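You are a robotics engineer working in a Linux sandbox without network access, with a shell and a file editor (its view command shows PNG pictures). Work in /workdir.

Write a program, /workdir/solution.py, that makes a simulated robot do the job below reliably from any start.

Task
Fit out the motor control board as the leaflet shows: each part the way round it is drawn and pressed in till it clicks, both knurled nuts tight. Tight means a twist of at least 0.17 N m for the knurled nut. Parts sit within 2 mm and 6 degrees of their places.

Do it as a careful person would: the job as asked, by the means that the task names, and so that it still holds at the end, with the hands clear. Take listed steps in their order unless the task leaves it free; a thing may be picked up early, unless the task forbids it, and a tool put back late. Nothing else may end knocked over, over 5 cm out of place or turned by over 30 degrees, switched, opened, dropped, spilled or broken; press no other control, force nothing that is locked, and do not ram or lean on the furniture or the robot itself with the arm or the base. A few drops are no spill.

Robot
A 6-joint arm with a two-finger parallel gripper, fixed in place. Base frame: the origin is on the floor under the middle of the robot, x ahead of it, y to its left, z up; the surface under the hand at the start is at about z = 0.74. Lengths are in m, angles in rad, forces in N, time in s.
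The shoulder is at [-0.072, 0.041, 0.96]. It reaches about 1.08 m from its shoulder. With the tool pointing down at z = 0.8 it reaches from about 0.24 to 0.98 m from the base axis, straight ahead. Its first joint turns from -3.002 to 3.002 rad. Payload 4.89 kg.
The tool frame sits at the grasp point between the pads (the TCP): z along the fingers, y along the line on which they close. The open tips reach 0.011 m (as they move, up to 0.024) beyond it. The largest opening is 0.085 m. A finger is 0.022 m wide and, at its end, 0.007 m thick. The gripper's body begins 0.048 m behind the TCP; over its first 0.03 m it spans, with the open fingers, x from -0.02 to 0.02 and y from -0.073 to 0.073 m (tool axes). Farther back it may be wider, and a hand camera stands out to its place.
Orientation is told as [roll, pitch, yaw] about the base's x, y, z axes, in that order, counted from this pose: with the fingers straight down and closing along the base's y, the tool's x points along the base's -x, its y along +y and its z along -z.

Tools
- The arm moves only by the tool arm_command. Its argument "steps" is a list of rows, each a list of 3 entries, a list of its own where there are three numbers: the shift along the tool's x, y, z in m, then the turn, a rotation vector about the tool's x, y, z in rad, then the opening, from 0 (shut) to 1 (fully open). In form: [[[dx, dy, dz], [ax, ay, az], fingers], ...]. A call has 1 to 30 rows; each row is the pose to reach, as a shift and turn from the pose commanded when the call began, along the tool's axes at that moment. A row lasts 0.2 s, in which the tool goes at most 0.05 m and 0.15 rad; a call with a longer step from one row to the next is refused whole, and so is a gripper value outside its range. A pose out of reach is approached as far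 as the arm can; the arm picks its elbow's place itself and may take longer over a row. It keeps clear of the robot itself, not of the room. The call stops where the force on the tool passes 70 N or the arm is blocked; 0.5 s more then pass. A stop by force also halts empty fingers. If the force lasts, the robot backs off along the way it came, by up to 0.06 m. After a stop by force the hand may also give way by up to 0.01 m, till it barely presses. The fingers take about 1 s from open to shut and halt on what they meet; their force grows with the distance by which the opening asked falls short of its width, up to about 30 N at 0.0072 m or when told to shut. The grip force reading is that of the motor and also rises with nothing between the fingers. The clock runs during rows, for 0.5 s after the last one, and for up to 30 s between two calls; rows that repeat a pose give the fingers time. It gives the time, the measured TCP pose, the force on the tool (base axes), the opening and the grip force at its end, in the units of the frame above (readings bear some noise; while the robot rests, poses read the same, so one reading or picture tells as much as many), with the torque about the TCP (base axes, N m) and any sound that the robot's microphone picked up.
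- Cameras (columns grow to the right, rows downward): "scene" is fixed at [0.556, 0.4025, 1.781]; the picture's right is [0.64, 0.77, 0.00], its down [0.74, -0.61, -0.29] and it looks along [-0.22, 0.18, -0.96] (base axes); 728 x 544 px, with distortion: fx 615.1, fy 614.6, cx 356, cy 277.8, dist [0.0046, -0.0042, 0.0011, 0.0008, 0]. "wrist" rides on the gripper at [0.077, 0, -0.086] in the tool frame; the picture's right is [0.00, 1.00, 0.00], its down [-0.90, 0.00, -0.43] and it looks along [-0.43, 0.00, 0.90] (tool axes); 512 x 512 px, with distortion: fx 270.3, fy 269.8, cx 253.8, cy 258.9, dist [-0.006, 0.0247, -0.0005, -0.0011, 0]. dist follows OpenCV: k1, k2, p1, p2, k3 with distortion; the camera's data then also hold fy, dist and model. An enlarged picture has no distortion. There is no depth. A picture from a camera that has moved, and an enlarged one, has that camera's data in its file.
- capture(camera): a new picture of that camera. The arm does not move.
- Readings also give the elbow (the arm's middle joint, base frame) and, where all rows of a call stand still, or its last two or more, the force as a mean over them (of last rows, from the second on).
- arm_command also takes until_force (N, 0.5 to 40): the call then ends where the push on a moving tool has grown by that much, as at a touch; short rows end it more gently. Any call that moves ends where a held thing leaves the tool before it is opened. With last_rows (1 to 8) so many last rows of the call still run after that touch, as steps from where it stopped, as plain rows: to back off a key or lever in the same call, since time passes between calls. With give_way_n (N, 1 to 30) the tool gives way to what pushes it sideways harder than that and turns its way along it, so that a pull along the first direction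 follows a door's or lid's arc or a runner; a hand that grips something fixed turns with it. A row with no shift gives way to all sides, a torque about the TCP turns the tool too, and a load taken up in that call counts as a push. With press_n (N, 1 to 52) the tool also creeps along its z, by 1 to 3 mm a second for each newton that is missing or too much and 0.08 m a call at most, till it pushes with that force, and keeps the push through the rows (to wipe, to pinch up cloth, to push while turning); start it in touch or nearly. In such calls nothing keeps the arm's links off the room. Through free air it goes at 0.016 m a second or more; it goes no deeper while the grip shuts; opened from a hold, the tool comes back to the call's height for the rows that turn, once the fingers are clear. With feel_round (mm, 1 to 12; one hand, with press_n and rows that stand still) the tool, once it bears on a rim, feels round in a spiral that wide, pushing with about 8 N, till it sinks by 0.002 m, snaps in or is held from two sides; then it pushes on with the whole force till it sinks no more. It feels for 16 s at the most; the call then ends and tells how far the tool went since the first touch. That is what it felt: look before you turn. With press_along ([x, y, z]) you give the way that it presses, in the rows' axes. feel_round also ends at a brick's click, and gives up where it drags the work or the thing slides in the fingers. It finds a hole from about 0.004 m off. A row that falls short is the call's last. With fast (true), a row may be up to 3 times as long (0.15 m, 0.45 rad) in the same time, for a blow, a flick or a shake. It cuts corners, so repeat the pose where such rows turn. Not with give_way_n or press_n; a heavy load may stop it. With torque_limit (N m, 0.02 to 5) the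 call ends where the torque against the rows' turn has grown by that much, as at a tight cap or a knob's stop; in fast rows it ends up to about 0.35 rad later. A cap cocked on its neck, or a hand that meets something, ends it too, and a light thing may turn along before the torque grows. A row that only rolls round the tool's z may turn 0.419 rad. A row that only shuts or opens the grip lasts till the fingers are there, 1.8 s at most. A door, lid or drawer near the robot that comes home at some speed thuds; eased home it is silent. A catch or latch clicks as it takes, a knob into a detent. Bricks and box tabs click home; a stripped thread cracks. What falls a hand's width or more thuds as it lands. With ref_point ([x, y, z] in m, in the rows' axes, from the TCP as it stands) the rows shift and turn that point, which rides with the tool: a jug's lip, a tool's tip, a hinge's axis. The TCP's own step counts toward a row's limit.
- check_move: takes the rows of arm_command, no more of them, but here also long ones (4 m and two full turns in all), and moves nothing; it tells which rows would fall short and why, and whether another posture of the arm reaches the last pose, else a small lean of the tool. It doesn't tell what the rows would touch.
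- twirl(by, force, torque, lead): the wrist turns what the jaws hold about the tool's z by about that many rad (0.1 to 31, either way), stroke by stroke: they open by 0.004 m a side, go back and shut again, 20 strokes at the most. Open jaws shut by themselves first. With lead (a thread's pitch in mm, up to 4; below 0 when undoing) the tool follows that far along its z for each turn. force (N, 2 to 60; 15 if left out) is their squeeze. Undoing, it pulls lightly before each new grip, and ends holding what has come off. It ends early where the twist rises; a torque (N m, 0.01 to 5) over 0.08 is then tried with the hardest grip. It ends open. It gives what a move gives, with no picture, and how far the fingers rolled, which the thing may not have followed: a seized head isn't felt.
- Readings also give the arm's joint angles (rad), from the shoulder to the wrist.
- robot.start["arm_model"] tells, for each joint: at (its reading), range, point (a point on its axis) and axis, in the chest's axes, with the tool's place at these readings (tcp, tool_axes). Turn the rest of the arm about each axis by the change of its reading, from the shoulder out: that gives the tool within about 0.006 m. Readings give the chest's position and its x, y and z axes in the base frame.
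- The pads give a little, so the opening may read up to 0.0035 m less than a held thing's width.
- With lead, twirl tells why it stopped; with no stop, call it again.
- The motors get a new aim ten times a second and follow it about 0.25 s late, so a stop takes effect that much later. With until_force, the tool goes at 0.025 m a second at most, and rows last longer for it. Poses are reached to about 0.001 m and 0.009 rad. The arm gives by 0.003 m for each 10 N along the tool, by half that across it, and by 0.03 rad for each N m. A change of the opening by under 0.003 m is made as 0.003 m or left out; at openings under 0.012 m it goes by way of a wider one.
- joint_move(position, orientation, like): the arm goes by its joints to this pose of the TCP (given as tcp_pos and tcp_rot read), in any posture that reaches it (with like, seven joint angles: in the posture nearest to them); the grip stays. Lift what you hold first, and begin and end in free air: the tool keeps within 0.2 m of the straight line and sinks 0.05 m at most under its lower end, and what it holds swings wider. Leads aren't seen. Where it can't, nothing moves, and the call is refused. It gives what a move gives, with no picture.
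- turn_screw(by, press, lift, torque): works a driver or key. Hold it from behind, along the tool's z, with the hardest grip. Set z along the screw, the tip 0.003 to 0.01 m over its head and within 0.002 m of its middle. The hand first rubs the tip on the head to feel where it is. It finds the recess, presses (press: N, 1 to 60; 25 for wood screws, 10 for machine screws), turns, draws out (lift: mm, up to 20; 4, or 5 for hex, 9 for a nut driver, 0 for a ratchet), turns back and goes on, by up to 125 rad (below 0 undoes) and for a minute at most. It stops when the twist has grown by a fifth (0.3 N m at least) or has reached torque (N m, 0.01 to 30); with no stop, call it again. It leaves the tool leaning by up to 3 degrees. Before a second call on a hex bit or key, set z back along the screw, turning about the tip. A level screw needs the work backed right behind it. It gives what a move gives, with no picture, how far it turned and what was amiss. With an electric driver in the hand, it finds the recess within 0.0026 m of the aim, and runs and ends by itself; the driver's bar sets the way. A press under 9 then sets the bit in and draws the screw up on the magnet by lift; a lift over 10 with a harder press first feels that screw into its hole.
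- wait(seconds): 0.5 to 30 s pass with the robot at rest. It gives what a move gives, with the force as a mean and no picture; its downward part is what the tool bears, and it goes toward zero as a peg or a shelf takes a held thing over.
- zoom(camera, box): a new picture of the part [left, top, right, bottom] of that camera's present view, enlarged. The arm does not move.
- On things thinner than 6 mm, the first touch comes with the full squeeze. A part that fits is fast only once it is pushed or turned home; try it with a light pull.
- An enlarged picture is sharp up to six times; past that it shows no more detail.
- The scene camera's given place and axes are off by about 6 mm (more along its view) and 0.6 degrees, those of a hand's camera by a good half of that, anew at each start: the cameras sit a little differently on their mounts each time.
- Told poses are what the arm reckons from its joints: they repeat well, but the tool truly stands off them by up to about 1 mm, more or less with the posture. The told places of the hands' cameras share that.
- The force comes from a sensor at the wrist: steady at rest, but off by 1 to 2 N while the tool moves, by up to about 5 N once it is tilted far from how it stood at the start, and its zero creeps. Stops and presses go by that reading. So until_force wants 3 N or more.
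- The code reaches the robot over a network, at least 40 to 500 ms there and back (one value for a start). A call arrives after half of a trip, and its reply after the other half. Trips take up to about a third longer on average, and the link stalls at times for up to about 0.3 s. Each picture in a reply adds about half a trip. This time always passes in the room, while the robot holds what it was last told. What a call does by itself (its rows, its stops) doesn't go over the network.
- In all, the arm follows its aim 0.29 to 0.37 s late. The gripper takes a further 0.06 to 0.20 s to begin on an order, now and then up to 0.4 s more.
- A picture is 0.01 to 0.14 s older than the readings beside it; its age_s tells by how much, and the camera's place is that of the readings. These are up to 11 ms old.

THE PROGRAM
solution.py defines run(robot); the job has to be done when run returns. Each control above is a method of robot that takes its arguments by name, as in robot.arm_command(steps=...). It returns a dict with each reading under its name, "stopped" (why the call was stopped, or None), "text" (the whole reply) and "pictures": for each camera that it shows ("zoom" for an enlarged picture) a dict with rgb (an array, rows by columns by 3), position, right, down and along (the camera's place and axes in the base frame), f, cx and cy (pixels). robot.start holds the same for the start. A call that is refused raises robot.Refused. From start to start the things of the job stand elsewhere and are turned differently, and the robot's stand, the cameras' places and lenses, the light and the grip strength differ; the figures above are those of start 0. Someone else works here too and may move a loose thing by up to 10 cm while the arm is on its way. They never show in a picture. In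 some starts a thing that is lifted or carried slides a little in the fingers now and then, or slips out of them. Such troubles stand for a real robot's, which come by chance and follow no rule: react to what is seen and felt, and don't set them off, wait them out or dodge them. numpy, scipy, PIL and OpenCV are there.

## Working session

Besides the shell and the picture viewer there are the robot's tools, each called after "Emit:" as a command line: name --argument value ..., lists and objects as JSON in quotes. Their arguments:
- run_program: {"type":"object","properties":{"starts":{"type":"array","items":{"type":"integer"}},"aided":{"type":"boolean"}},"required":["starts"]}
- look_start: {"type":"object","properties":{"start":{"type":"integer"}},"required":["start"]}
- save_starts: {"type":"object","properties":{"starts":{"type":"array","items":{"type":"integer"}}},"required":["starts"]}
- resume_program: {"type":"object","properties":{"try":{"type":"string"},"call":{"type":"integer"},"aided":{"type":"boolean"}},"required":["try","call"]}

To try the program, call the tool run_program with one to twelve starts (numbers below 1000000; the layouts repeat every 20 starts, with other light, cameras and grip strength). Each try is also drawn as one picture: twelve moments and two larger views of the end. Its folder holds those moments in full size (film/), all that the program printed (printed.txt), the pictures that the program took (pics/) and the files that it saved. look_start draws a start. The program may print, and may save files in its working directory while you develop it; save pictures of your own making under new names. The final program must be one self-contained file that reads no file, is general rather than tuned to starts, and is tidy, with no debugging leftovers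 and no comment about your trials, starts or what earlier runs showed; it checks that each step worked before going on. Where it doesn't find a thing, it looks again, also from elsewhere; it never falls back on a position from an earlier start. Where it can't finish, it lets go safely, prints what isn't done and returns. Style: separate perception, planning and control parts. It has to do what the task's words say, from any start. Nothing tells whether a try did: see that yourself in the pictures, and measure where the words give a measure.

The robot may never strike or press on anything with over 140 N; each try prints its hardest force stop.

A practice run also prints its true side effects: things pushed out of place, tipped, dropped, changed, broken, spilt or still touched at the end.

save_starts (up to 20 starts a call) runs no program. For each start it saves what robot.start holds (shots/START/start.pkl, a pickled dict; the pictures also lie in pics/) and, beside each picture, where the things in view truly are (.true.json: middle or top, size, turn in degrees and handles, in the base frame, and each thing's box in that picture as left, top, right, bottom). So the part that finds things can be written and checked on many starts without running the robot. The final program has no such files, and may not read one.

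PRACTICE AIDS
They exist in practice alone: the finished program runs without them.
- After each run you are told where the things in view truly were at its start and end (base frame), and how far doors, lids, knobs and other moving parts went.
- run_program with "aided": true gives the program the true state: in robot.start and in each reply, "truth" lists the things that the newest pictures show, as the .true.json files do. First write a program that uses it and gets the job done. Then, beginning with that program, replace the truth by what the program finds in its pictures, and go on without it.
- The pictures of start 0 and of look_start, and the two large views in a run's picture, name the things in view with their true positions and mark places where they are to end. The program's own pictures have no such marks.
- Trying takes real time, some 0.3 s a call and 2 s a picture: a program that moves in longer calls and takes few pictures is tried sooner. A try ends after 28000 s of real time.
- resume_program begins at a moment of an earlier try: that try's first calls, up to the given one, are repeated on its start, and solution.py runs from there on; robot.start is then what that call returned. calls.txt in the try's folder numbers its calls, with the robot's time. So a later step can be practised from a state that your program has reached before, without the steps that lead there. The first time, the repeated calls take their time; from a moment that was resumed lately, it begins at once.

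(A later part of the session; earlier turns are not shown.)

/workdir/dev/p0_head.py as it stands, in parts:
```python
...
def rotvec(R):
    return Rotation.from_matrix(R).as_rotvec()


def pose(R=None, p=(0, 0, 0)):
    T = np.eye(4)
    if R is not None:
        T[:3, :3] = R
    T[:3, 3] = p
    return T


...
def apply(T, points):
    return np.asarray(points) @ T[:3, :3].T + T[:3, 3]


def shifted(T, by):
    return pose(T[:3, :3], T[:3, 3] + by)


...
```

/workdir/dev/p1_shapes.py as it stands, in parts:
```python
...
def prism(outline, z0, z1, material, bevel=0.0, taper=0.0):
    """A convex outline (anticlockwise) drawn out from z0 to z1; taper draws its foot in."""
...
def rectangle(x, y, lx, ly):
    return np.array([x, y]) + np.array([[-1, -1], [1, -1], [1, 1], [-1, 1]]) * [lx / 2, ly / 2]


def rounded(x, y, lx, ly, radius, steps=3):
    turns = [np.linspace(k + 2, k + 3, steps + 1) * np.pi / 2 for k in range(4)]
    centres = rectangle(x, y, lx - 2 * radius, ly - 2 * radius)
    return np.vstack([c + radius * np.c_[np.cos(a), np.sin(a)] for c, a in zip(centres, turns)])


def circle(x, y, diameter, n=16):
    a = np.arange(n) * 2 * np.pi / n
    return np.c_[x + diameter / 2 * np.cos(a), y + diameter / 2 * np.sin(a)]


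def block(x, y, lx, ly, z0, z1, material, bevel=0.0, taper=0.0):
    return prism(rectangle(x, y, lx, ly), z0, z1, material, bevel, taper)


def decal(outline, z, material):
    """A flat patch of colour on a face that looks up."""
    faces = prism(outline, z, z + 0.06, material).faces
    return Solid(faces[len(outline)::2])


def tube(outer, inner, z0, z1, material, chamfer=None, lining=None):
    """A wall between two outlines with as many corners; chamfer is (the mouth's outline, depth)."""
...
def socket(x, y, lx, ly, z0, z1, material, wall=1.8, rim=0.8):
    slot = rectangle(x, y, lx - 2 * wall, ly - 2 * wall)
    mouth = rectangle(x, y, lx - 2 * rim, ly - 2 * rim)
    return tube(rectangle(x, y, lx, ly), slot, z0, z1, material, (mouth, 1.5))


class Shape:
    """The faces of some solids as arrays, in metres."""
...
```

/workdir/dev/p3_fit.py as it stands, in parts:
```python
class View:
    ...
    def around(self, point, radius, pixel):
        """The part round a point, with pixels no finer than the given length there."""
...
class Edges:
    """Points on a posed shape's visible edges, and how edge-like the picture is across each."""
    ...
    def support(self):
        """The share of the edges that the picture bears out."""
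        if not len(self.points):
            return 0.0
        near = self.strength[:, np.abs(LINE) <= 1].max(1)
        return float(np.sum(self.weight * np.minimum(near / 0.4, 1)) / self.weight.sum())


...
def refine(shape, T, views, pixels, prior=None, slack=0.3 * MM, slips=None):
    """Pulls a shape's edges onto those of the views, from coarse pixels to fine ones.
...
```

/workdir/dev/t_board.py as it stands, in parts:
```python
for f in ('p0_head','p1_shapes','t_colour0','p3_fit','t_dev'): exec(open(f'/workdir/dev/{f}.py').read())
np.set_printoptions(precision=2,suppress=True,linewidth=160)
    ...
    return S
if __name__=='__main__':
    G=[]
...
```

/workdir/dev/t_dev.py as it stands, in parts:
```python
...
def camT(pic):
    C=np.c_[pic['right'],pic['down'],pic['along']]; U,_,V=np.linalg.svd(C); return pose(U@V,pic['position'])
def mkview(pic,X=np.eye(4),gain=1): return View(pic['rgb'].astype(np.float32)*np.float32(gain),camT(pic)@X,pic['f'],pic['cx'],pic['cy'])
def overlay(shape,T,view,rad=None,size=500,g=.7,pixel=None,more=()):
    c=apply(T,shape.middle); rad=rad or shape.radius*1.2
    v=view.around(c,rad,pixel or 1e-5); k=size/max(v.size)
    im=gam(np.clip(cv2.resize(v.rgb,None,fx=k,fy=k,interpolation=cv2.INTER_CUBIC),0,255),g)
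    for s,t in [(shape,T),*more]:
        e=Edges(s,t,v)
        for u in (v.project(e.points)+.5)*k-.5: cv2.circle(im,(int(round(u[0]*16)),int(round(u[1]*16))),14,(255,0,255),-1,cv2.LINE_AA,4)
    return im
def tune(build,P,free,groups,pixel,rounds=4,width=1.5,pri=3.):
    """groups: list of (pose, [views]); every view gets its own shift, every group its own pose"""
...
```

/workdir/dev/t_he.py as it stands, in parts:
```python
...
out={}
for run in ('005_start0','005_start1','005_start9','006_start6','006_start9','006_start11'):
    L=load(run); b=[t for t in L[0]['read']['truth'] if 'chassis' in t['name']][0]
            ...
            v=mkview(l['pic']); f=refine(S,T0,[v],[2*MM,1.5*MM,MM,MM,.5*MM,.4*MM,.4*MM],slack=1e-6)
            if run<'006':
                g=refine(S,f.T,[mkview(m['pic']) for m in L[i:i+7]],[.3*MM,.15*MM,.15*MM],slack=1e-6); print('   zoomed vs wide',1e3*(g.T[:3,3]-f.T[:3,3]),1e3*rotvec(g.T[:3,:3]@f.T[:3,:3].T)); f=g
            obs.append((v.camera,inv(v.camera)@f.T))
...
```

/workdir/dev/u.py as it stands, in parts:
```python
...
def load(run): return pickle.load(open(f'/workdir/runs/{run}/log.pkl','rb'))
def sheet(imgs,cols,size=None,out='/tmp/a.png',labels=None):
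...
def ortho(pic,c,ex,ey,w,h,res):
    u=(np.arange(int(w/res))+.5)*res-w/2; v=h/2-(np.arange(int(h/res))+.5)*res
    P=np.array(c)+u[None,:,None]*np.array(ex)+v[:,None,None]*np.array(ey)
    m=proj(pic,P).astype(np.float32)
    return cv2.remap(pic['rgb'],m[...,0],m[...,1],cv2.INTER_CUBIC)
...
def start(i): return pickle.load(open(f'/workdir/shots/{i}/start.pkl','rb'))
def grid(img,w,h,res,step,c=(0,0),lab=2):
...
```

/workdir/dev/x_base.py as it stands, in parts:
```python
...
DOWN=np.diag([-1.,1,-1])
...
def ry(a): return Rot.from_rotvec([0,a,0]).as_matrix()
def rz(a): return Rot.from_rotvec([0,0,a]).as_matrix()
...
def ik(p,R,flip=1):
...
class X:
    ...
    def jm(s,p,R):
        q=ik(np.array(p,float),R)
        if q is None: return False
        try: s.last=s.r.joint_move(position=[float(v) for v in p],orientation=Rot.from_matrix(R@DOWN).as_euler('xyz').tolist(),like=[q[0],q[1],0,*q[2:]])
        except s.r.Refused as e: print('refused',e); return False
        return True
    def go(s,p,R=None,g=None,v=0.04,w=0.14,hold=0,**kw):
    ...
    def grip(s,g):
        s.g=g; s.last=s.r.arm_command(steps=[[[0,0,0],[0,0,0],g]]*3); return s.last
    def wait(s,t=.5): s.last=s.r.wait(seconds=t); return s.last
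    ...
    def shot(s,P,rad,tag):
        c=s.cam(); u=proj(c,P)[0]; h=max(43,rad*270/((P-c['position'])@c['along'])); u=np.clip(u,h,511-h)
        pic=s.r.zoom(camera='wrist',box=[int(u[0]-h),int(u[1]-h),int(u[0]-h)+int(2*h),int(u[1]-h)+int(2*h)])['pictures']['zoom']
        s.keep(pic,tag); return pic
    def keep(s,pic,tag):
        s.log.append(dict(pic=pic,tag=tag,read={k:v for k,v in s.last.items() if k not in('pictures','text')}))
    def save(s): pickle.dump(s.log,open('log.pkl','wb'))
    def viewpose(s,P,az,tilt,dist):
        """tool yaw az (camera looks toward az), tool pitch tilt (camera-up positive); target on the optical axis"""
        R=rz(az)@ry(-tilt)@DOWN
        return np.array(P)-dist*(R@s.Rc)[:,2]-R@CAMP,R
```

```bash
cd /workdir/dev; cat > t_parts.py <<'E'
for f in ('p0_head','p1_shapes','t_colour0','p3_fit','t_dev'): exec(open(f'/workdir/dev/{f}.py').read())
np.set_printoptions(precision=2,suppress=True,linewidth=160)
def O(P): return type('P',(),P)
def header(n,row,L,p):
    S=[]
    for s in(-1,1):
        S+=[block(0,s*row/2,L,p.hw,0,p.hh,BLACK)]+[block((i-(n-1)/2)*2.54,s*row/2,.64,.64,-p.pin,0,GOLD) for i in range(n)]
    return S
def sink(p,z,m):
    return [block(p.sx,0,p.sl,p.sw,z,z+p.sb,m)]+[block(p.sx,(i-2)*(p.sw-p.ft)/4,p.sl,p.ft,z+p.sb,p.top,m) for i in range(5)]
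def driver(P):
    p=O(P); z=p.hh+p.t
    return header(8,12.7,p.hl,p)+[block(0,0,p.L,p.W,p.hh,z,PURPLE,.2),block(p.tx,0,p.tl,p.tw,z,p.tz,WHITE,.4)]+sink(p,z,BLUE)
def cpu(P):
    p=O(P); z=p.hh+p.t
    return header(17,15.2,p.hl,p)+[block(0,0,p.L,p.W,p.hh,z,NAVY,.2),block(p.tx,0,p.tl,p.tw,z,p.tz,METAL,.7),block(p.cx,0,p.cl,p.cl,z,p.cz,BLACK)]+sink(p,z,METAL)
def terminal(P):
    p=O(P)
    return [block(0,p.by,p.L,p.W,0,p.H,GREEN,p.bev),block(0,p.oy,p.ol,p.ow,p.H,p.top,ORANGE,p.bev),block(0,0,p.pl,p.pw,-p.pin+p.ch,0,GREEN),block(0,0,p.pl,p.pw,-p.pin,-p.pin+p.ch,GREEN,0,p.tp)]+[decal(circle((i-1.5)*p.sp,p.sy,p.sd,8),p.H,METAL) for i in range(4)]
def fuse(P):
    p=O(P)
    return [block(0,0,p.L,p.W,0,p.H,RED,p.bev),block(0,0,p.cl,p.cw,p.H,p.top,RED,p.bev)]+[block(s*p.bx,0,p.bl,p.bw,-p.pin,0,METAL) for s in(-1,1)]
def relay(P):
    p=O(P)
    return [block(0,0,p.L,p.W,0,p.H,BLACK,p.bev),decal(rectangle(0,p.sy,p.sl,p.sw),p.H,WHITE)]+[block(s*p.bx,t*8,p.bl,p.bw,-p.pin,0,GOLD) for s in(-1,1) for t in(-1,1)]
def radio(P):
    p=O(P)
    return [block(0,p.hy,p.hl,p.hw,0,p.hh,BLACK),block(0,p.by,p.L,p.t,p.hh,p.top,RED,.2),block(0,p.by-p.t/2-p.sw/2,p.sl,p.sw,p.s0,p.s1,METAL,.4)]+[block((i-3.5)*2.54,0,.64,.64,-6,0,GOLD) for i in range(8)]
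def bridge(P):
    p=O(P); S=[]
    for s in(-1,1):
        S+=[block(s*(p.B/2+p.hx-p.w/2)/2,0,p.hx-p.w/2-p.B/2,p.w,0,p.t,ORANGE)]
        o=rounded(s*p.hx,0,p.w,p.w,p.r,3); o[s*(o[:,0]-s*p.hx)<0]=rounded(s*p.hx,0,p.w,p.w,.3,3)[s*(o[:,0]-s*p.hx)<0]
        a=(np.arange(16)+8.5)*np.pi/8
        S+=[tube(o,np.c_[s*p.hx+p.hd/2*np.cos(a),p.hd/2*np.sin(a)],0,p.t,ORANGE)]
    S+=[prism(rounded(0,0,p.B,p.B,p.br),0,p.t,ORANGE),prism(rounded(0,0,p.F,p.F,p.fr),p.t,p.top,BLACK)]
    return S
M={'motor driver':(driver,dict(hw=2.5,hh=2.5,pin=6,hl=20.3,t=1.6,L=20.3,W=15.4,tx=-7.5,tl=4.5,tw=8,tz=8.5,sx=1.5,sl=12,sw=11,sb=2,ft=1.2,top=16)),
'processor card':(cpu,dict(hw=2.5,hh=2.5,pin=6,hl=43.2,t=1.6,L=43.2,W=18,tx=-18.5,tl=9,tw=8,tz=8,sx=1.5,sl=12,sw=12,sb=2,ft=1.2,top=16,cx=15.5,cl=5,cz=5.3)),
'terminal block':(terminal,dict(by=0,L=21,W=13,H=15,bev=.5,oy=4.3,ol=21,ow=4.4,top=19,pl=18,pw=6.4,pin=7,ch=1.5,tp=.8,sp=5,sy=-2,sd=3.4)),
'flat fuse':(fuse,dict(L=19,W=5,H=11,bev=.4,cl=19,cw=6,top=13,bx=4.6,bl=5.2,bw=.8,pin=7)),
'relay':(relay,dict(L=26,W=26,H=25,bev=.8,sy=-9,sl=22,sw=5,bx=5,bl=6,bw=.8,pin=7)),
'radio card':(radio,dict(hy=0,hl=20.3,hw=2.5,hh=2.5,by=2,L=22,t=1.6,top=30,sw=3,sl=15,s0=6,s1=21)),
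'fan bridge':(bridge,dict(B=42,hx=70,w=16,t=4,r=7,hd=7.5,br=4,F=40,fr=4,top=16))}
HE=pickle.load(open('he.pkl','rb'))
def groups(name):
    for run in ('006_start6','006_start9','006_start11'):
        L=load(run); d={}
        for l in L:
            if isinstance(l['tag'],dict) and l['tag']['name']==name: d.setdefault(tuple(l['tag']['centre']),(l['tag'],[]))[1].append(mkview(l['pic'],pose(None,[0,0,-.0027])@HE[run] if 0 else HE[run]))
        for t,V in d.values():
            if len(V)>2: yield run,t,V
def edge_score(S,T,V,sl,px): return np.mean([Edges(S,shifted(T,s),v.around(apply(T,S.middle),S.radius+9*px,px)).support() for v,s in zip(V,sl)])
if __name__=='__main__':
  res={}
  for name,(b,P) in M.items():
    S=Shape(b(P)); G=[]; k=3 if 'bridge' in name else 1
    for run,t,V in groups(name):
        c=np.array(t['centre'])+[0,0,.002]; best=None
        cands=[rot(EZ*(t['yaw']*DEG+y))@rot(EX*s*t['tilt']*DEG)@rot(EZ*z) for y in(0,np.pi) for s in((1,-1) if t['tilt']%180 else(1,)) for z in((0,np.pi/2,-np.pi/2) if name=='relay' or (name=='terminal block' and t['tilt']) else (0,))]
        if name=='relay' or 'term' in name: cands+=[rot(EZ*np.pi/2)@R for R in cands]
        for R in cands:
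            f=refine(S,pose(R,c-R@S.middle),V,np.array([.8,.6,.4,.3,.2])*MM*k,slack=.5*MM); s=edge_score(S,f.T,V,f.slips,.2*MM*k)
            if best is None or s>best[0]: best=(s,f.T)
        print(name,run,t['tilt'],round(best[0],2),(apply(best[1],S.middle)-t['centre'])*1e3); G.append((best[1],V))
    free=[q for q in P if q not in('bev','hx')]
    P,st=tune(b,P,free,G,.25*MM*k,4,2,1.5)
    for s,(T,V) in zip(st,G): T[:]=s[0]
    P,st=tune(b,P,free,G,.12*MM*k,4,1.5,1.)
    res[name]=(P,st); S=Shape(b(P))
    res[name]+=([overlay(S,shifted(s[0],s[1][j]),V[j],size=384) for s,(T,V) in zip(st,G) for j in(0,2)],)
  pickle.dump(res,open('parts.pkl','wb'))
E
time python3 t_parts.py; python3 -c "
from u import *
r=pickle.load(open('parts.pkl','rb'))
pick={'motor driver':(0,1,4,5),'processor card':(0,1,2,3),'terminal block':(2,3,4,5),'flat fuse':(0,1),'relay':(1,2),'radio card':(2,3),'fan bridge':(0,1)}
sheet([r[k][2][i] for k in pick for i in pick[k]],4)"
```

```text
motor driver 006_start6 0 0.85 [ 1.61 -1.28  2.94]
motor driver 006_start6 180 0.89 [ 1.35 -1.14  1.85]
motor driver 006_start6 98 0.92 [ 0.89 -1.51  1.65]
motor driver 006_start9 180 0.88 [ 0.36 -0.78  1.78]
motor driver 006_start9 98 0.9 [-0.   -0.69  1.51]
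motor driver 006_start11 180 0.89 [-0.62  0.11  2.36]
motor driver 006_start11 98 0.93 [-0.8   0.83  2.66]
hw=2.42 hh=2.61 pin=6.05 hl=20.35 t=1.59 L=20.39 W=15.17 tx=-7.58 tl=4.87 tw=8.01 tz=8.51 sx=1.44 sl=12.14 sw=11.66 sb=2.64 ft=1.25 top=16.13
hw=2.48 hh=2.46 pin=6.04 hl=20.25 t=1.65 L=20.25 W=15.29 tx=-7.60 tl=4.79 tw=8.01 tz=8.44 sx=1.48 sl=11.98 sw=11.99 sb=2.83 ft=1.29 top=15.89
processor card 006_start6 104 0.9 [ 0.57 -1.23  2.5 ]
processor card 006_start9 0 0.81 [ 0.61 -0.49  1.34]
processor card 006_start11 0 0.8 [-0.29  0.36  2.24]
hw=2.61 hh=2.69 pin=5.81 hl=43.88 t=1.37 L=43.86 W=18.30 tx=-17.98 tl=9.45 tw=8.14 tz=7.85 sx=1.43 sl=11.98 sw=11.86 sb=2.80 ft=1.20 top=15.98 cx=15.32 cl=5.21 cz=5.57
hw=2.66 hh=2.46 pin=5.88 hl=43.19 t=1.60 L=43.35 W=17.80 tx=-17.87 tl=9.49 tw=8.14 tz=7.81 sx=1.46 sl=11.85 sw=11.91 sb=2.79 ft=1.26 top=15.82 cx=15.28 cl=4.90 cz=5.82
terminal block 006_start6 90 0.88 [ 1.28 -0.51  1.61]
terminal block 006_start9 90 0.95 [ 0.88 -0.45  1.47]
terminal block 006_start9 0 0.94 [ 0.58 -0.57  1.16]
terminal block 006_start11 90 0.97 [-0.46  0.04  2.42]
terminal block 006_start11 0 0.94 [-0.05  0.82  2.04]
by=0.05 L=21.00 W=12.97 H=15.13 oy=4.35 ol=20.87 ow=4.46 top=18.97 pl=18.11 pw=6.47 pin=6.98 ch=1.16 tp=0.63 sp=5.02 sy=-1.85 sd=2.92
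by=0.04 L=20.97 W=12.96 H=15.05 oy=4.33 ol=20.86 ow=4.48 top=18.91 pl=18.07 pw=6.43 pin=7.02 ch=1.26 tp=0.71 sp=5.01 sy=-1.91 sd=3.56
flat fuse 006_start6 87 0.92 [ 0.84 -1.31  0.  ]
flat fuse 006_start11 87 0.65 [-0.58  1.34  2.03]
L=18.94 W=4.67 H=11.09 cl=19.10(±0.2) cw=5.73(±0.2) top=12.97 bx=4.59 bl=5.53 bw=0.67(±0.1) pin=6.31
L=18.82 W=4.58 H=10.95 cl=18.76 cw=5.71 top=12.96 bx=4.58 bl=5.28 bw=0.69 pin=6.49
relay 006_start6 90 0.79 [ 1.36 -0.19 -1.76]
relay 006_start9 0 0.88 [ 1.5  -0.17 -1.24]
relay 006_start11 90 0.82 [ 0.51 -0.11 -0.88]
L=26.04 W=25.81 H=23.80 sy=-8.55 sl=22.35(±0.1) sw=5.23 bx=4.94 bl=6.80 bw=0.30 pin=7.51
L=26.01 W=25.84 H=23.87 sy=-8.48 sl=22.21 sw=5.16 bx=4.99 bl=6.29 bw=0.81 pin=7.49
radio card 006_start6 0 0.64 [ 2.92 -1.65  0.86]
radio card 006_start9 0 0.71 [-0.34 -0.58  2.4 ]
radio card 006_start11 0 0.72 [-0.56  0.87  2.89]
hy=-0.88 hl=21.89(±0.1) hw=2.59 hh=2.85 by=1.05 L=21.91 t=1.69 top=29.83 sw=3.53 sl=15.87 s0=5.51(±0.1) s1=21.95
hy=-1.04 hl=21.97 hw=2.45 hh=3.06 by=0.88 L=21.88 t=1.65 top=30.01 sw=3.59 sl=15.89 s0=5.83 s1=21.98
fan bridge 006_start6 7 0.89 [ 0.99 -0.99  2.33]
fan bridge 006_start9 5 0.89 [-0.27 -0.76  1.66]
fan bridge 006_start11 0 0.92 [-0.19  0.75  3.23]
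B=41.38(±0.2) w=18.50 t=3.68(±0.1) r=8.40(±0.3) hd=7.11(±0.2) br=0.75(±0.3) F=40.17(±0.1) fr=0.83(±0.2) top=16.01(±0.2)
B=40.99 w=17.99 t=4.41 r=7.59(±0.1) hd=7.27 br=0.25 F=40.05 fr=0.37 top=16.37
real	0m41.768s
user	0m54.676s
sys	0m0.546s
```

View /tmp/a.png

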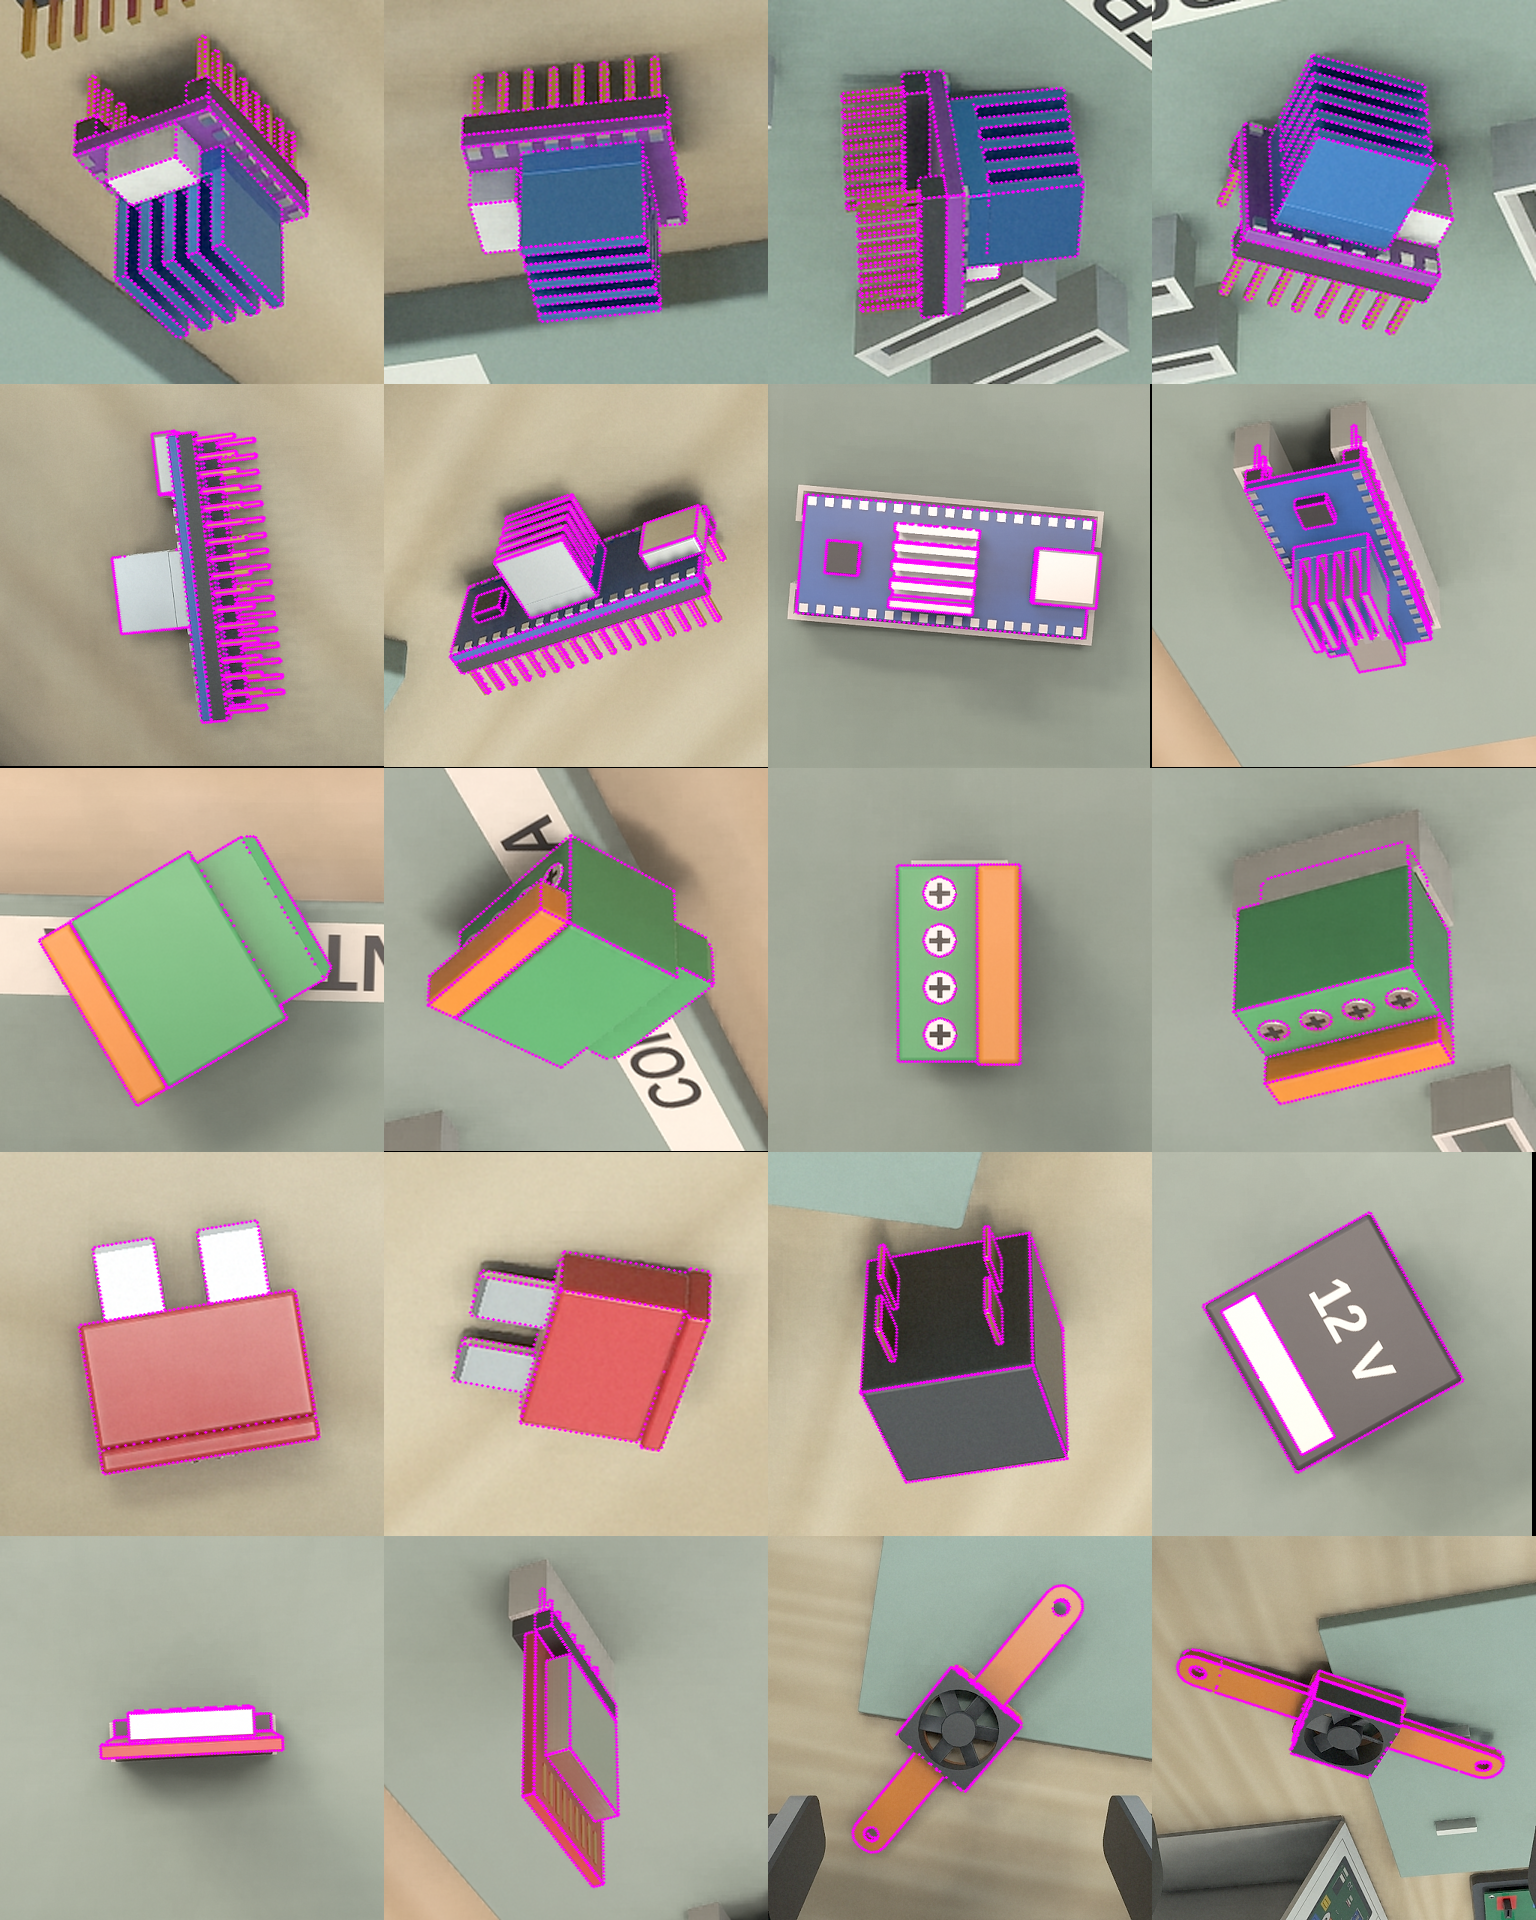

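```bash
cd /workdir/dev; df -h /workdir | tail -1; cat > x4.py <<'E'
def run(robot):
    x=X(robot); T=robot.start['truth']
    p,R=pose(x.last); x.go([p[0],p[1],1.05])
    b=[t for t in T if 'chassis' in t['name']][0]; B=np.array(b['centre']); B[2]=0.755; yaw=np.radians(b['yaw']); F=rz(yaw)
    az0=np.arctan2(B[1],B[0])
    for az,tilt in [(0,-0.3),(1.57,0),(-1.57,0),(0,0.3)]:
        if x.jm(*x.viewpose(B,az0+az,tilt,0.27)):
            x.wait(); x.shot(B,0.13,'board')
            for dx in(-.06,.06): x.shot(B+F@[dx,0,0],0.06,'boardz')
    for s,n in((-1,'A'),(1,'B')):
        C=B+F@[s*.245,.01,0]
        for az,tilt in [(0,-0.4),(.9,0),(-.9,0)]:
            if x.jm(*x.viewpose(C,yaw+np.pi/2+az,tilt,0.30)):
                x.wait(); x.shot(C,0.16,'mat'+n)
                for dx in(-.055,.055):
                    for dy in(-.05,.05): x.shot(C+F@[dx,dy,0],0.07,'matz'+n)
    T=x.shot(C,.16,'x') and robot.capture(camera='wrist')['truth']
    for t in T:
        if t['name'] not in('knurled nut','fan bridge','radio card'): continue
        print(t); P=np.array(t['centre']); az0=np.arctan2(P[1],P[0])
        for az,tilt,d in [(0,-0.4,.19),(0,0.7,.27),(0.8,0.3,.25),(-.8,0.3,.25)]:
            p,R=x.viewpose(P,az0+az,tilt,d)
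            if ik(p,R) is None: continue
            if x.jm(p+[0,0,.07],R):
                x.go(p,R,hold=3); x.shot(P,0.02 if 'bridge' not in t['name'] else .085,t)
                if 'bridge' in t['name']:
                    for s in(-1,0,1): x.shot(P+rz(np.radians(t['yaw']))@[s*.055,0,0],.033,t)
                x.go(p+[0,0,.07])
    for s in(-1,1):
        p=B+F@[s*.2,-.22,.33]; R=rz(yaw+np.pi/2+s*.4)@ry(-.7)@DOWN
        if x.jm(p,R): x.wait(); x.keep(robot.zoom(camera='wrist',box=[0,0,512,512])['pictures']['zoom'],'leaflet')
    S=B+F@[0,-.2,0]
    x.jm([S[0],S[1],.85],rz(az0)@DOWN)
    for g in (1,.6,.3,0):
        x.grip(g); x.wait(1); p,R=pose(x.last)
        x.shot(p+R@[0,0,.005],.055,'grip')
        for s in((-1,1) if g>.5 else (0,)): x.shot(p+R@[.005,s*g*.045,.003],.024,'gripz')
    for g,tilt in ((0,0),(.3,0),(.3,.785),(.3,-.785),(.3,1.0)):
        R=rz(az0)@ry(-tilt)@DOWN; x.go([S[0],S[1],.80],R,g); x.go([S[0],S[1],.772],R,hold=2)
        r=x.go([S[0],S[1],.75],R,v=.001,until_force=3); print('touch',g,tilt,r['stopped'],r['tcp_pos'],r['contact_force'])
        r=x.wait(); x.keep(robot.zoom(camera='wrist',box=[170,230,340,400])['pictures']['zoom'],'touch'); c=x.log[-1]['pic']
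        C=np.c_[c['right'],c['down'],c['along']]@x.Rc.T
        print('   ',r['tcp_pos'],r['tcp_rot'],r['mean force'],r['finger_gap'],c['position']-C@np.array([.0765,0,-.087])); x.go([S[0],S[1],.80])
    x.save()
E
cat x_base.py x4.py > ../solution.py
```

```text
/dev/vda        252G  1.8G   80G   3% /
```

Emit:
run_program --starts '[16]' --aided true

```text
start 16: the program ran to its end; ended at 167 s after 139 calls; force stops 0; side effects: none; picture: runs/008_start16/film.png
truly, at the start (base frame, m): control board chassis middle [0.315, 0.738, 0.771], turned 0.0 degrees; fan bridge middle [0.56, 0.814, 0.763], turned 0.0 degrees; motor driver middle [-0.073, 0.704, 0.748], turned -151.0 degrees; terminal block middle [0.171, 0.78, 0.754], turned 177.0 degrees; motor driver middle [0.035, 0.608, 0.748], turned 162.0 degrees; terminal block middle [0.054, 0.774, 0.754], turned -121.0 degrees; motor driver middle [0.104, 0.577, 0.751], turned -81.0 degrees; terminal block middle [0.121, 0.696, 0.754], turned 176.0 degrees; motor driver middle [0.099, 0.62, 0.75], turned 10.0 degrees; terminal block middle [0.357, 0.626, 0.746], turned -95.0 degrees; flat fuse middle [0.558, 0.605, 0.742], turned 33.0 degrees; flat fuse middle [0.426, 0.699, 0.75], turned -92.0 degrees; flat fuse middle [0.614, 0.864, 0.746], turned -171.0 degrees; relay middle [0.46, 0.627, 0.758], turned -97.0 degrees; processor card middle [0.025, 0.816, 0.761], turned 0.0 degrees; radio card middle [0.125, 0.815, 0.768], turned 0.0 degrees
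truly, at the end (base frame, m): control board chassis middle [0.315, 0.738, 0.771], turned 0.0 degrees; fan bridge middle [0.56, 0.814, 0.763], turned 0.0 degrees; motor driver middle [-0.073, 0.704, 0.748], turned -151.0 degrees; terminal block middle [0.171, 0.78, 0.754], turned 177.0 degrees; motor driver middle [0.035, 0.608, 0.748], turned 162.0 degrees; terminal block middle [0.054, 0.774, 0.754], turned -121.0 degrees; motor driver middle [0.104, 0.577, 0.751], turned -81.0 degrees; terminal block middle [0.121, 0.696, 0.754], turned 176.0 degrees; motor driver middle [0.099, 0.62, 0.75], turned 10.0 degrees; terminal block middle [0.357, 0.626, 0.746], turned -95.0 degrees; flat fuse middle [0.558, 0.605, 0.742], turned 33.0 degrees; flat fuse middle [0.426, 0.699, 0.75], turned -92.0 degrees; flat fuse middle [0.614, 0.864, 0.746], turned -171.0 degrees; relay middle [0.46, 0.627, 0.758], turned -97.0 degrees; processor card middle [0.025, 0.816, 0.761], turned 0.0 degrees; radio card middle [0.125, 0.815, 0.768], turned 0.0 degrees
{'name': 'fan bridge', 'centre': [0.56, 0.814, 0.763], 'size': [0.156, 0.042, 0.016], 'yaw': 0.0, 'tilt': 0, 'foot_top_z': [0.755, 0.771]}
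{'name': 'radio card', 'centre': [0.125, 0.815, 0.768], 'size': [0.022, 0.007, 0.036], 'yaw': 0.0, 'tilt': 0, 'foot_top_z': [0.75, 0.786]}
touch 0 0 stopped in row 10: the force on the tool changed by as much as was asked; the commanded pose now lies on the row's line, as far along as the tool got [0.3153, 0.5378, 0.7637] [0.0, 0.0, 0.9]
    [0.3153, 0.5379, 0.7637] [-0.003, 0.003, 1.414] [0.11, -0.07, 0.77] 0.0 [0.31510673 0.53843838 0.76388607]
touch 0.3 0 stopped in row 11: the force on the tool changed by as much as was asked; the commanded pose now lies on the row's line, as far along as the tool got [0.3153, 0.5384, 0.7639] [-0.1, 0.1, 0.7]
    [0.3153, 0.5384, 0.764] [-0.004, 0.002, 1.414] [-0.06, -0.03, 0.7] 0.026 [0.31491342 0.53877215 0.76391165]
touch 0.3 0.785 stopped in row 10: the force on the tool changed by as much as was asked; the commanded pose now lies on the row's line, as far along as the tool got [0.3154, 0.5386, 0.7646] [2.2, -1.9, 2.6]
    [0.3154, 0.5387, 0.7646] [-0.004, -0.786, 1.419] [2.26, -1.76, 2.25] 0.026 [0.31495391 0.53972852 0.76472898]
touch 0.3 -0.785 stopped in row 9: the force on the tool changed by as much as was asked; the commanded pose now lies on the row's line, as far along as the tool got [0.3149, 0.5379, 0.7647] [-1.9, -0.1, 2.4]
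    [0.315, 0.5379, 0.7647] [0.007, 0.785, 1.419] [-1.89, -0.08, 2.22] 0.026 [0.31472666 0.5377941  0.7653918 ]
touch 0.3 1.0 stopped in row 6: the force on the tool changed by as much as was asked; the commanded pose now lies on the row's line, as far along as the tool got [0.3152, 0.5389, 0.7676] [2.2, -2.2, 3.0]
    [0.3151, 0.5388, 0.7678] [0.004, -1.0, 1.419] [2.34, -2.26, 3.21] 0.026 [0.3147104  0.54002049 0.76794682]
```

```bash
cd /workdir/dev; sed -i "s/for run in ('005_start0','005_start1','005_start9','006_start6','006_start9','006_start11')/for run in ('005_start0','005_start1','005_start9','006_start6','006_start9','006_start11','008_start16')/; s/if run<'006':/if run<'006' or run>'008':/; s/L\[i:i+7\]\]/L[i:i+(7 if run<'006' else 3)]]/" t_he.py; python3 t_he.py | tail -5; cat > t_m.py <<'E'
for f in ('p0_head','p1_shapes','t_colour0','p3_fit','t_dev'): exec(open(f'/workdir/dev/{f}.py').read())
L=load('008_start16'); X=pickle.load(open('he.pkl','rb'))['008_start16']
print([(i,l['tag'] if isinstance(l['tag'],str) else l['tag']['name']) for i,l in enumerate(L) if 'z' not in str(l['tag'])[:7]])
def fix(p):
    C=camT(p)@X; return {**p,'position':C[:3,3],'right':C[:3,0],'down':C[:3,1],'along':C[:3,2]}
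im=[]
for n,cx in(('matA',.07),('matB',.56)):
    l=[l for l in L if l['tag']==n][0]
    im.append(grid(gam(ortho(fix(l['pic']),[cx,.748,.759],EX,EY,.27,.25,.00035),.8),.27,.25,.00035,.01))
im+=[l['pic']['rgb'] for l in L if l['tag']=='leaflet']
sheet(im,2,770)
E
python3 t_m.py
```

```text
008_start16 X [-0.14 -0.7   2.75  3.49 -0.77 -0.78] B [ 0.04  0.57  2.84 -0.62 -1.68  1.18] sd [0.45 0.41 0.64 0.86 1.55 2.87 0.17 0.17 0.7 ]
[[ 0.03 -0.03 -0.04 -0.22  0.61 -0.45]
 [ 0.13  0.1  -0.3   0.53 -0.49  0.28]
 [ 0.09 -0.1   0.28 -0.6  -0.53  0.11]
 [-0.24  0.03  0.06  0.29  0.41  0.06]]
[(0, 'board'), (3, 'board'), (6, 'board'), (9, 'board'), (12, 'matA'), (17, 'matA'), (22, 'matA'), (27, 'matB'), (32, 'x'), (33, 'fan bridge'), (34, 'fan bridge'), (35, 'fan bridge'), (36, 'fan bridge'), (37, 'fan bridge'), (38, 'fan bridge'), (39, 'fan bridge'), (40, 'fan bridge'), (41, 'fan bridge'), (42, 'fan bridge'), (43, 'fan bridge'), (44, 'fan bridge'), (45, 'radio card'), (46, 'radio card'), (47, 'radio card'), (48, 'leaflet'), (49, 'leaflet'), (50, 'grip'), (53, 'grip'), (56, 'grip'), (58, 'grip'), (60, 'touch'), (61, 'touch'), (62, 'touch'), (63, 'touch'), (64, 'touch')]
```

View /tmp/a.png

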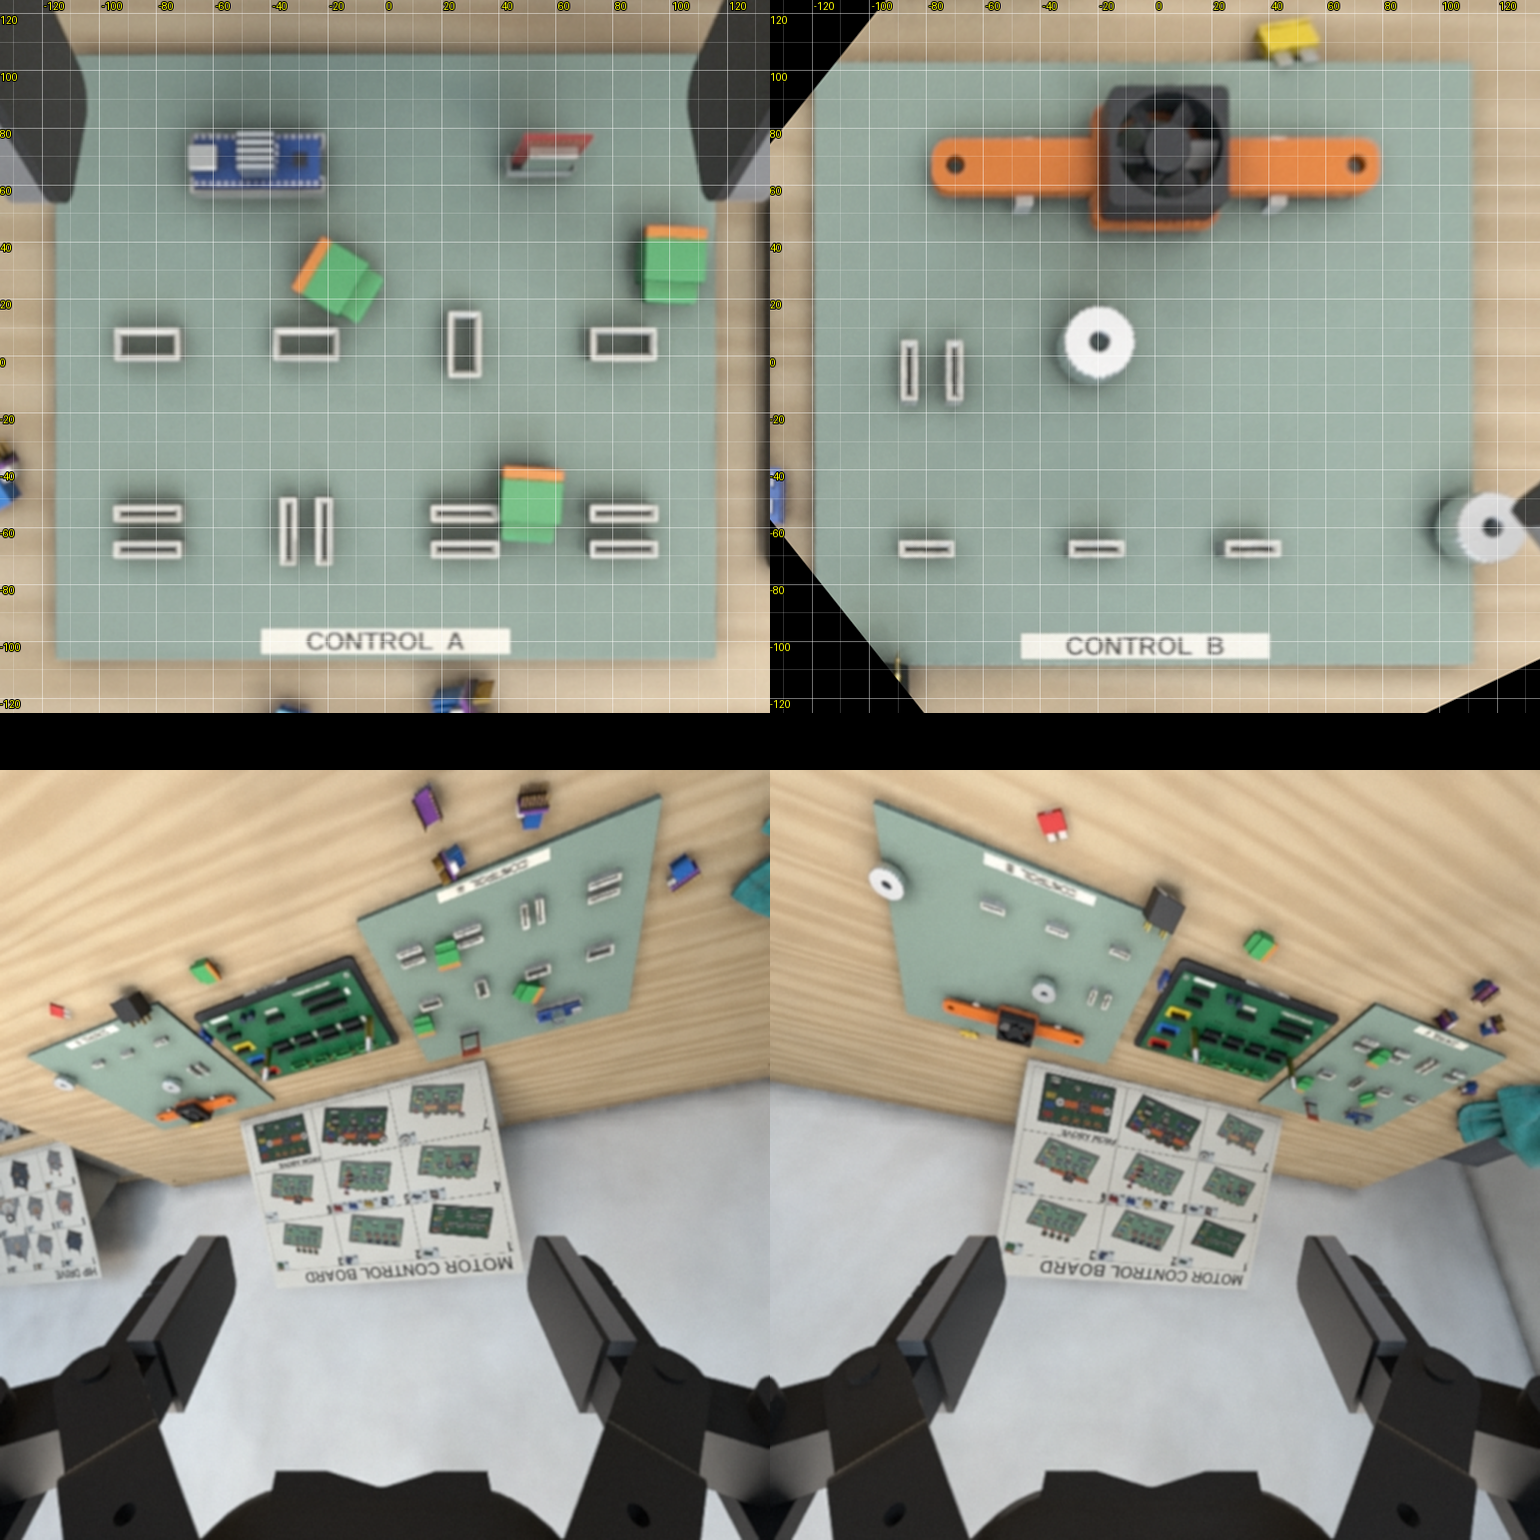

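```bash
cd /workdir/dev; cat > t_m2.py <<'E'
for f in ('p0_head','p1_shapes','t_colour0','p3_fit','t_dev'): exec(open(f'/workdir/dev/{f}.py').read())
np.set_printoptions(precision=2,suppress=True,linewidth=160)
L=load('008_start16'); X=pickle.load(open('he.pkl','rb'))['008_start16']
def O(P): return type('P',(),P)
def matA(P):
    p=O(P); z=8; S=[block(0,0,p.L,p.W,0,8,MAT),decal(rectangle(0,p.ly,p.ll,p.lw),8,WHITE)]
    def so(x,y,l,w,row,turn):
        return [socket(*( (x+d,y,w,l) if turn else (x,y+d,l,w)),z,z+p.h,WHITE,1.87,.87) for d in ((-row/2,row/2) if row else (0,))]
    for i in range(4): S+=so(p.x0+i*p.pitch,p.ty,22.3,10.7,0,i==2)+so(p.x0+i*p.pitch,p.dy,23.1,5.1,12.7,i==1)
    return S+so(p.cx,p.cy,46.7,5.1,15.2,0)+so(p.rx,p.ry,23.1,5.1,0,0)
def matB(P):
    p=O(P); z=8; S=[block(0,0,p.L,p.W,0,8,MAT),decal(rectangle(0,p.ly,p.ll,p.lw),8,WHITE)]
    S+=[socket(p.fx+i*p.fp,p.fy,18.6,5.1,z,z+8.7,WHITE,1.87,.87) for i in range(3)]+[socket(p.kx+s*8,p.ky,5.1,20.4,z,z+8.7,WHITE,1.87,.87) for s in(-1,1)]
    return S+[block(s*p.sx,p.sy,6,p.sl,8,15,WHITE) for s in(-1,1)]
PA=dict(L=240,W=220,ly=-103,ll=90,lw=10,h=8.7,x0=-82.5,pitch=55,ty=4,dy=-60,cx=-45,cy=67,rx=55,ry=66)
PB=dict(L=240,W=220,ly=-103,ll=90,lw=10,fx=-78,fp=60,fy=-66,kx=-76,ky=-4,sx=45,sy=66,sl=24)
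im=[]
for b,P,n,cx in((matA,PA,'A',.07),(matB,PB,'B',.56)):
    V=[mkview(l['pic'],X) for l in L if l['tag']=='mat'+n]; Z=[mkview(l['pic'],X) for l in L if l['tag']=='matz'+n]
    T=refine(Shape(b(P)),pose(None,[cx,.748,.742]),V,np.array([3,2,1.5,1,1])*MM).T
    P,st=tune(b,P,list(P),[(T,V)],.8*MM,6,2.5); P,st=tune(b,P,list(P),[(st[0][0],V+Z)],.3*MM,5,2); print(st[0][0][:3,3]*1e3,rotvec(st[0][0][:3,:3])*1e3)
    im.append(overlay(Shape(b(P)),shifted(st[0][0],st[0][1][0]),V[0],size=512))
im+=[L[29]['pic']['rgb'],L[30]['pic']['rgb'],L[35]['pic']['rgb'],L[38]['pic']['rgb'],L[46]['pic']['rgb'],gam(L[51]['pic']['rgb']),gam(L[50]['pic']['rgb'])]
sheet(im,3,480)
V=[mkview(L[i]['pic'],X) for i in(48,49)]
for a,b in (((241,1122),(1028,1061)),((486,1062),(1282,1124)),((523,1273),(1247,1287)),((275,1287),(997,1276))):
    A=np.zeros((3,3));r=np.zeros(3)
    for v,u in zip(V,(np.array(a)-[0,770],np.array(b)-[770,770])):
        d=v.ray(u*512/770); Q=np.eye(3)-np.outer(d,d); A+=Q; r+=Q@v.eye
    print((np.linalg.solve(A,r)-[.07,.748,.74])*1e3)
E
python3 t_m2.py
```

```text
L=238.81(±0.6) W=218.49(±0.6) ly=-103.06(±0.3) ll=89.73(±0.8) lw=8.72(±0.2) h=6.60(±0.2) x0=-83.76(±0.3) pitch=55.80(±0.2) ty=4.64(±0.2) dy=-61.49(±0.2) cx=-44.87(±0.3) cy=68.05(±0.2) rx=54.73(±0.4) ry=65.24(±0.3)
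L=235.61(±0.2) W=216.02(±0.1) ly=-101.34 ll=88.83(±0.2) lw=8.93 h=8.94 x0=-82.71 pitch=55.07 ty=4.35 dy=-60.78 cx=-44.29 cy=67.20 rx=54.01 ry=63.93
[ 70.09 747.46 744.98] [ 0.51 -1.28  0.9 ]
L=240.08(±1.7) W=219.93(±1.6) ly=-103.52(±0.8) ll=90.42(±1.4) lw=8.71(±0.3) fx=-78.29(±0.8) fp=57.88(±0.6) fy=-67.84(±0.6) kx=-76.98(±0.6) ky=-4.59(±0.5) sx=43.75(±0.5) sy=66.64(±0.7) sl=23.67(±1.0)
L=235.91(±0.5) W=216.53(±0.5) ly=-101.50(±0.2) ll=88.96(±0.4) lw=8.91 fx=-78.21(±0.2) fp=56.48(±0.1) fy=-66.87(±0.2) kx=-76.72(±0.2) ky=-4.93(±0.2) sx=44.25(±0.1) sy=65.17(±0.2) sl=23.18(±0.2)
[558.79 747.86 744.04] [-2.86 -0.13  0.76]
[468.05 146.74   5.55]
[ 46.55 141.9    9.79]
[ 47.76 284.75 264.01]
[458.29 277.53 268.2 ]
```

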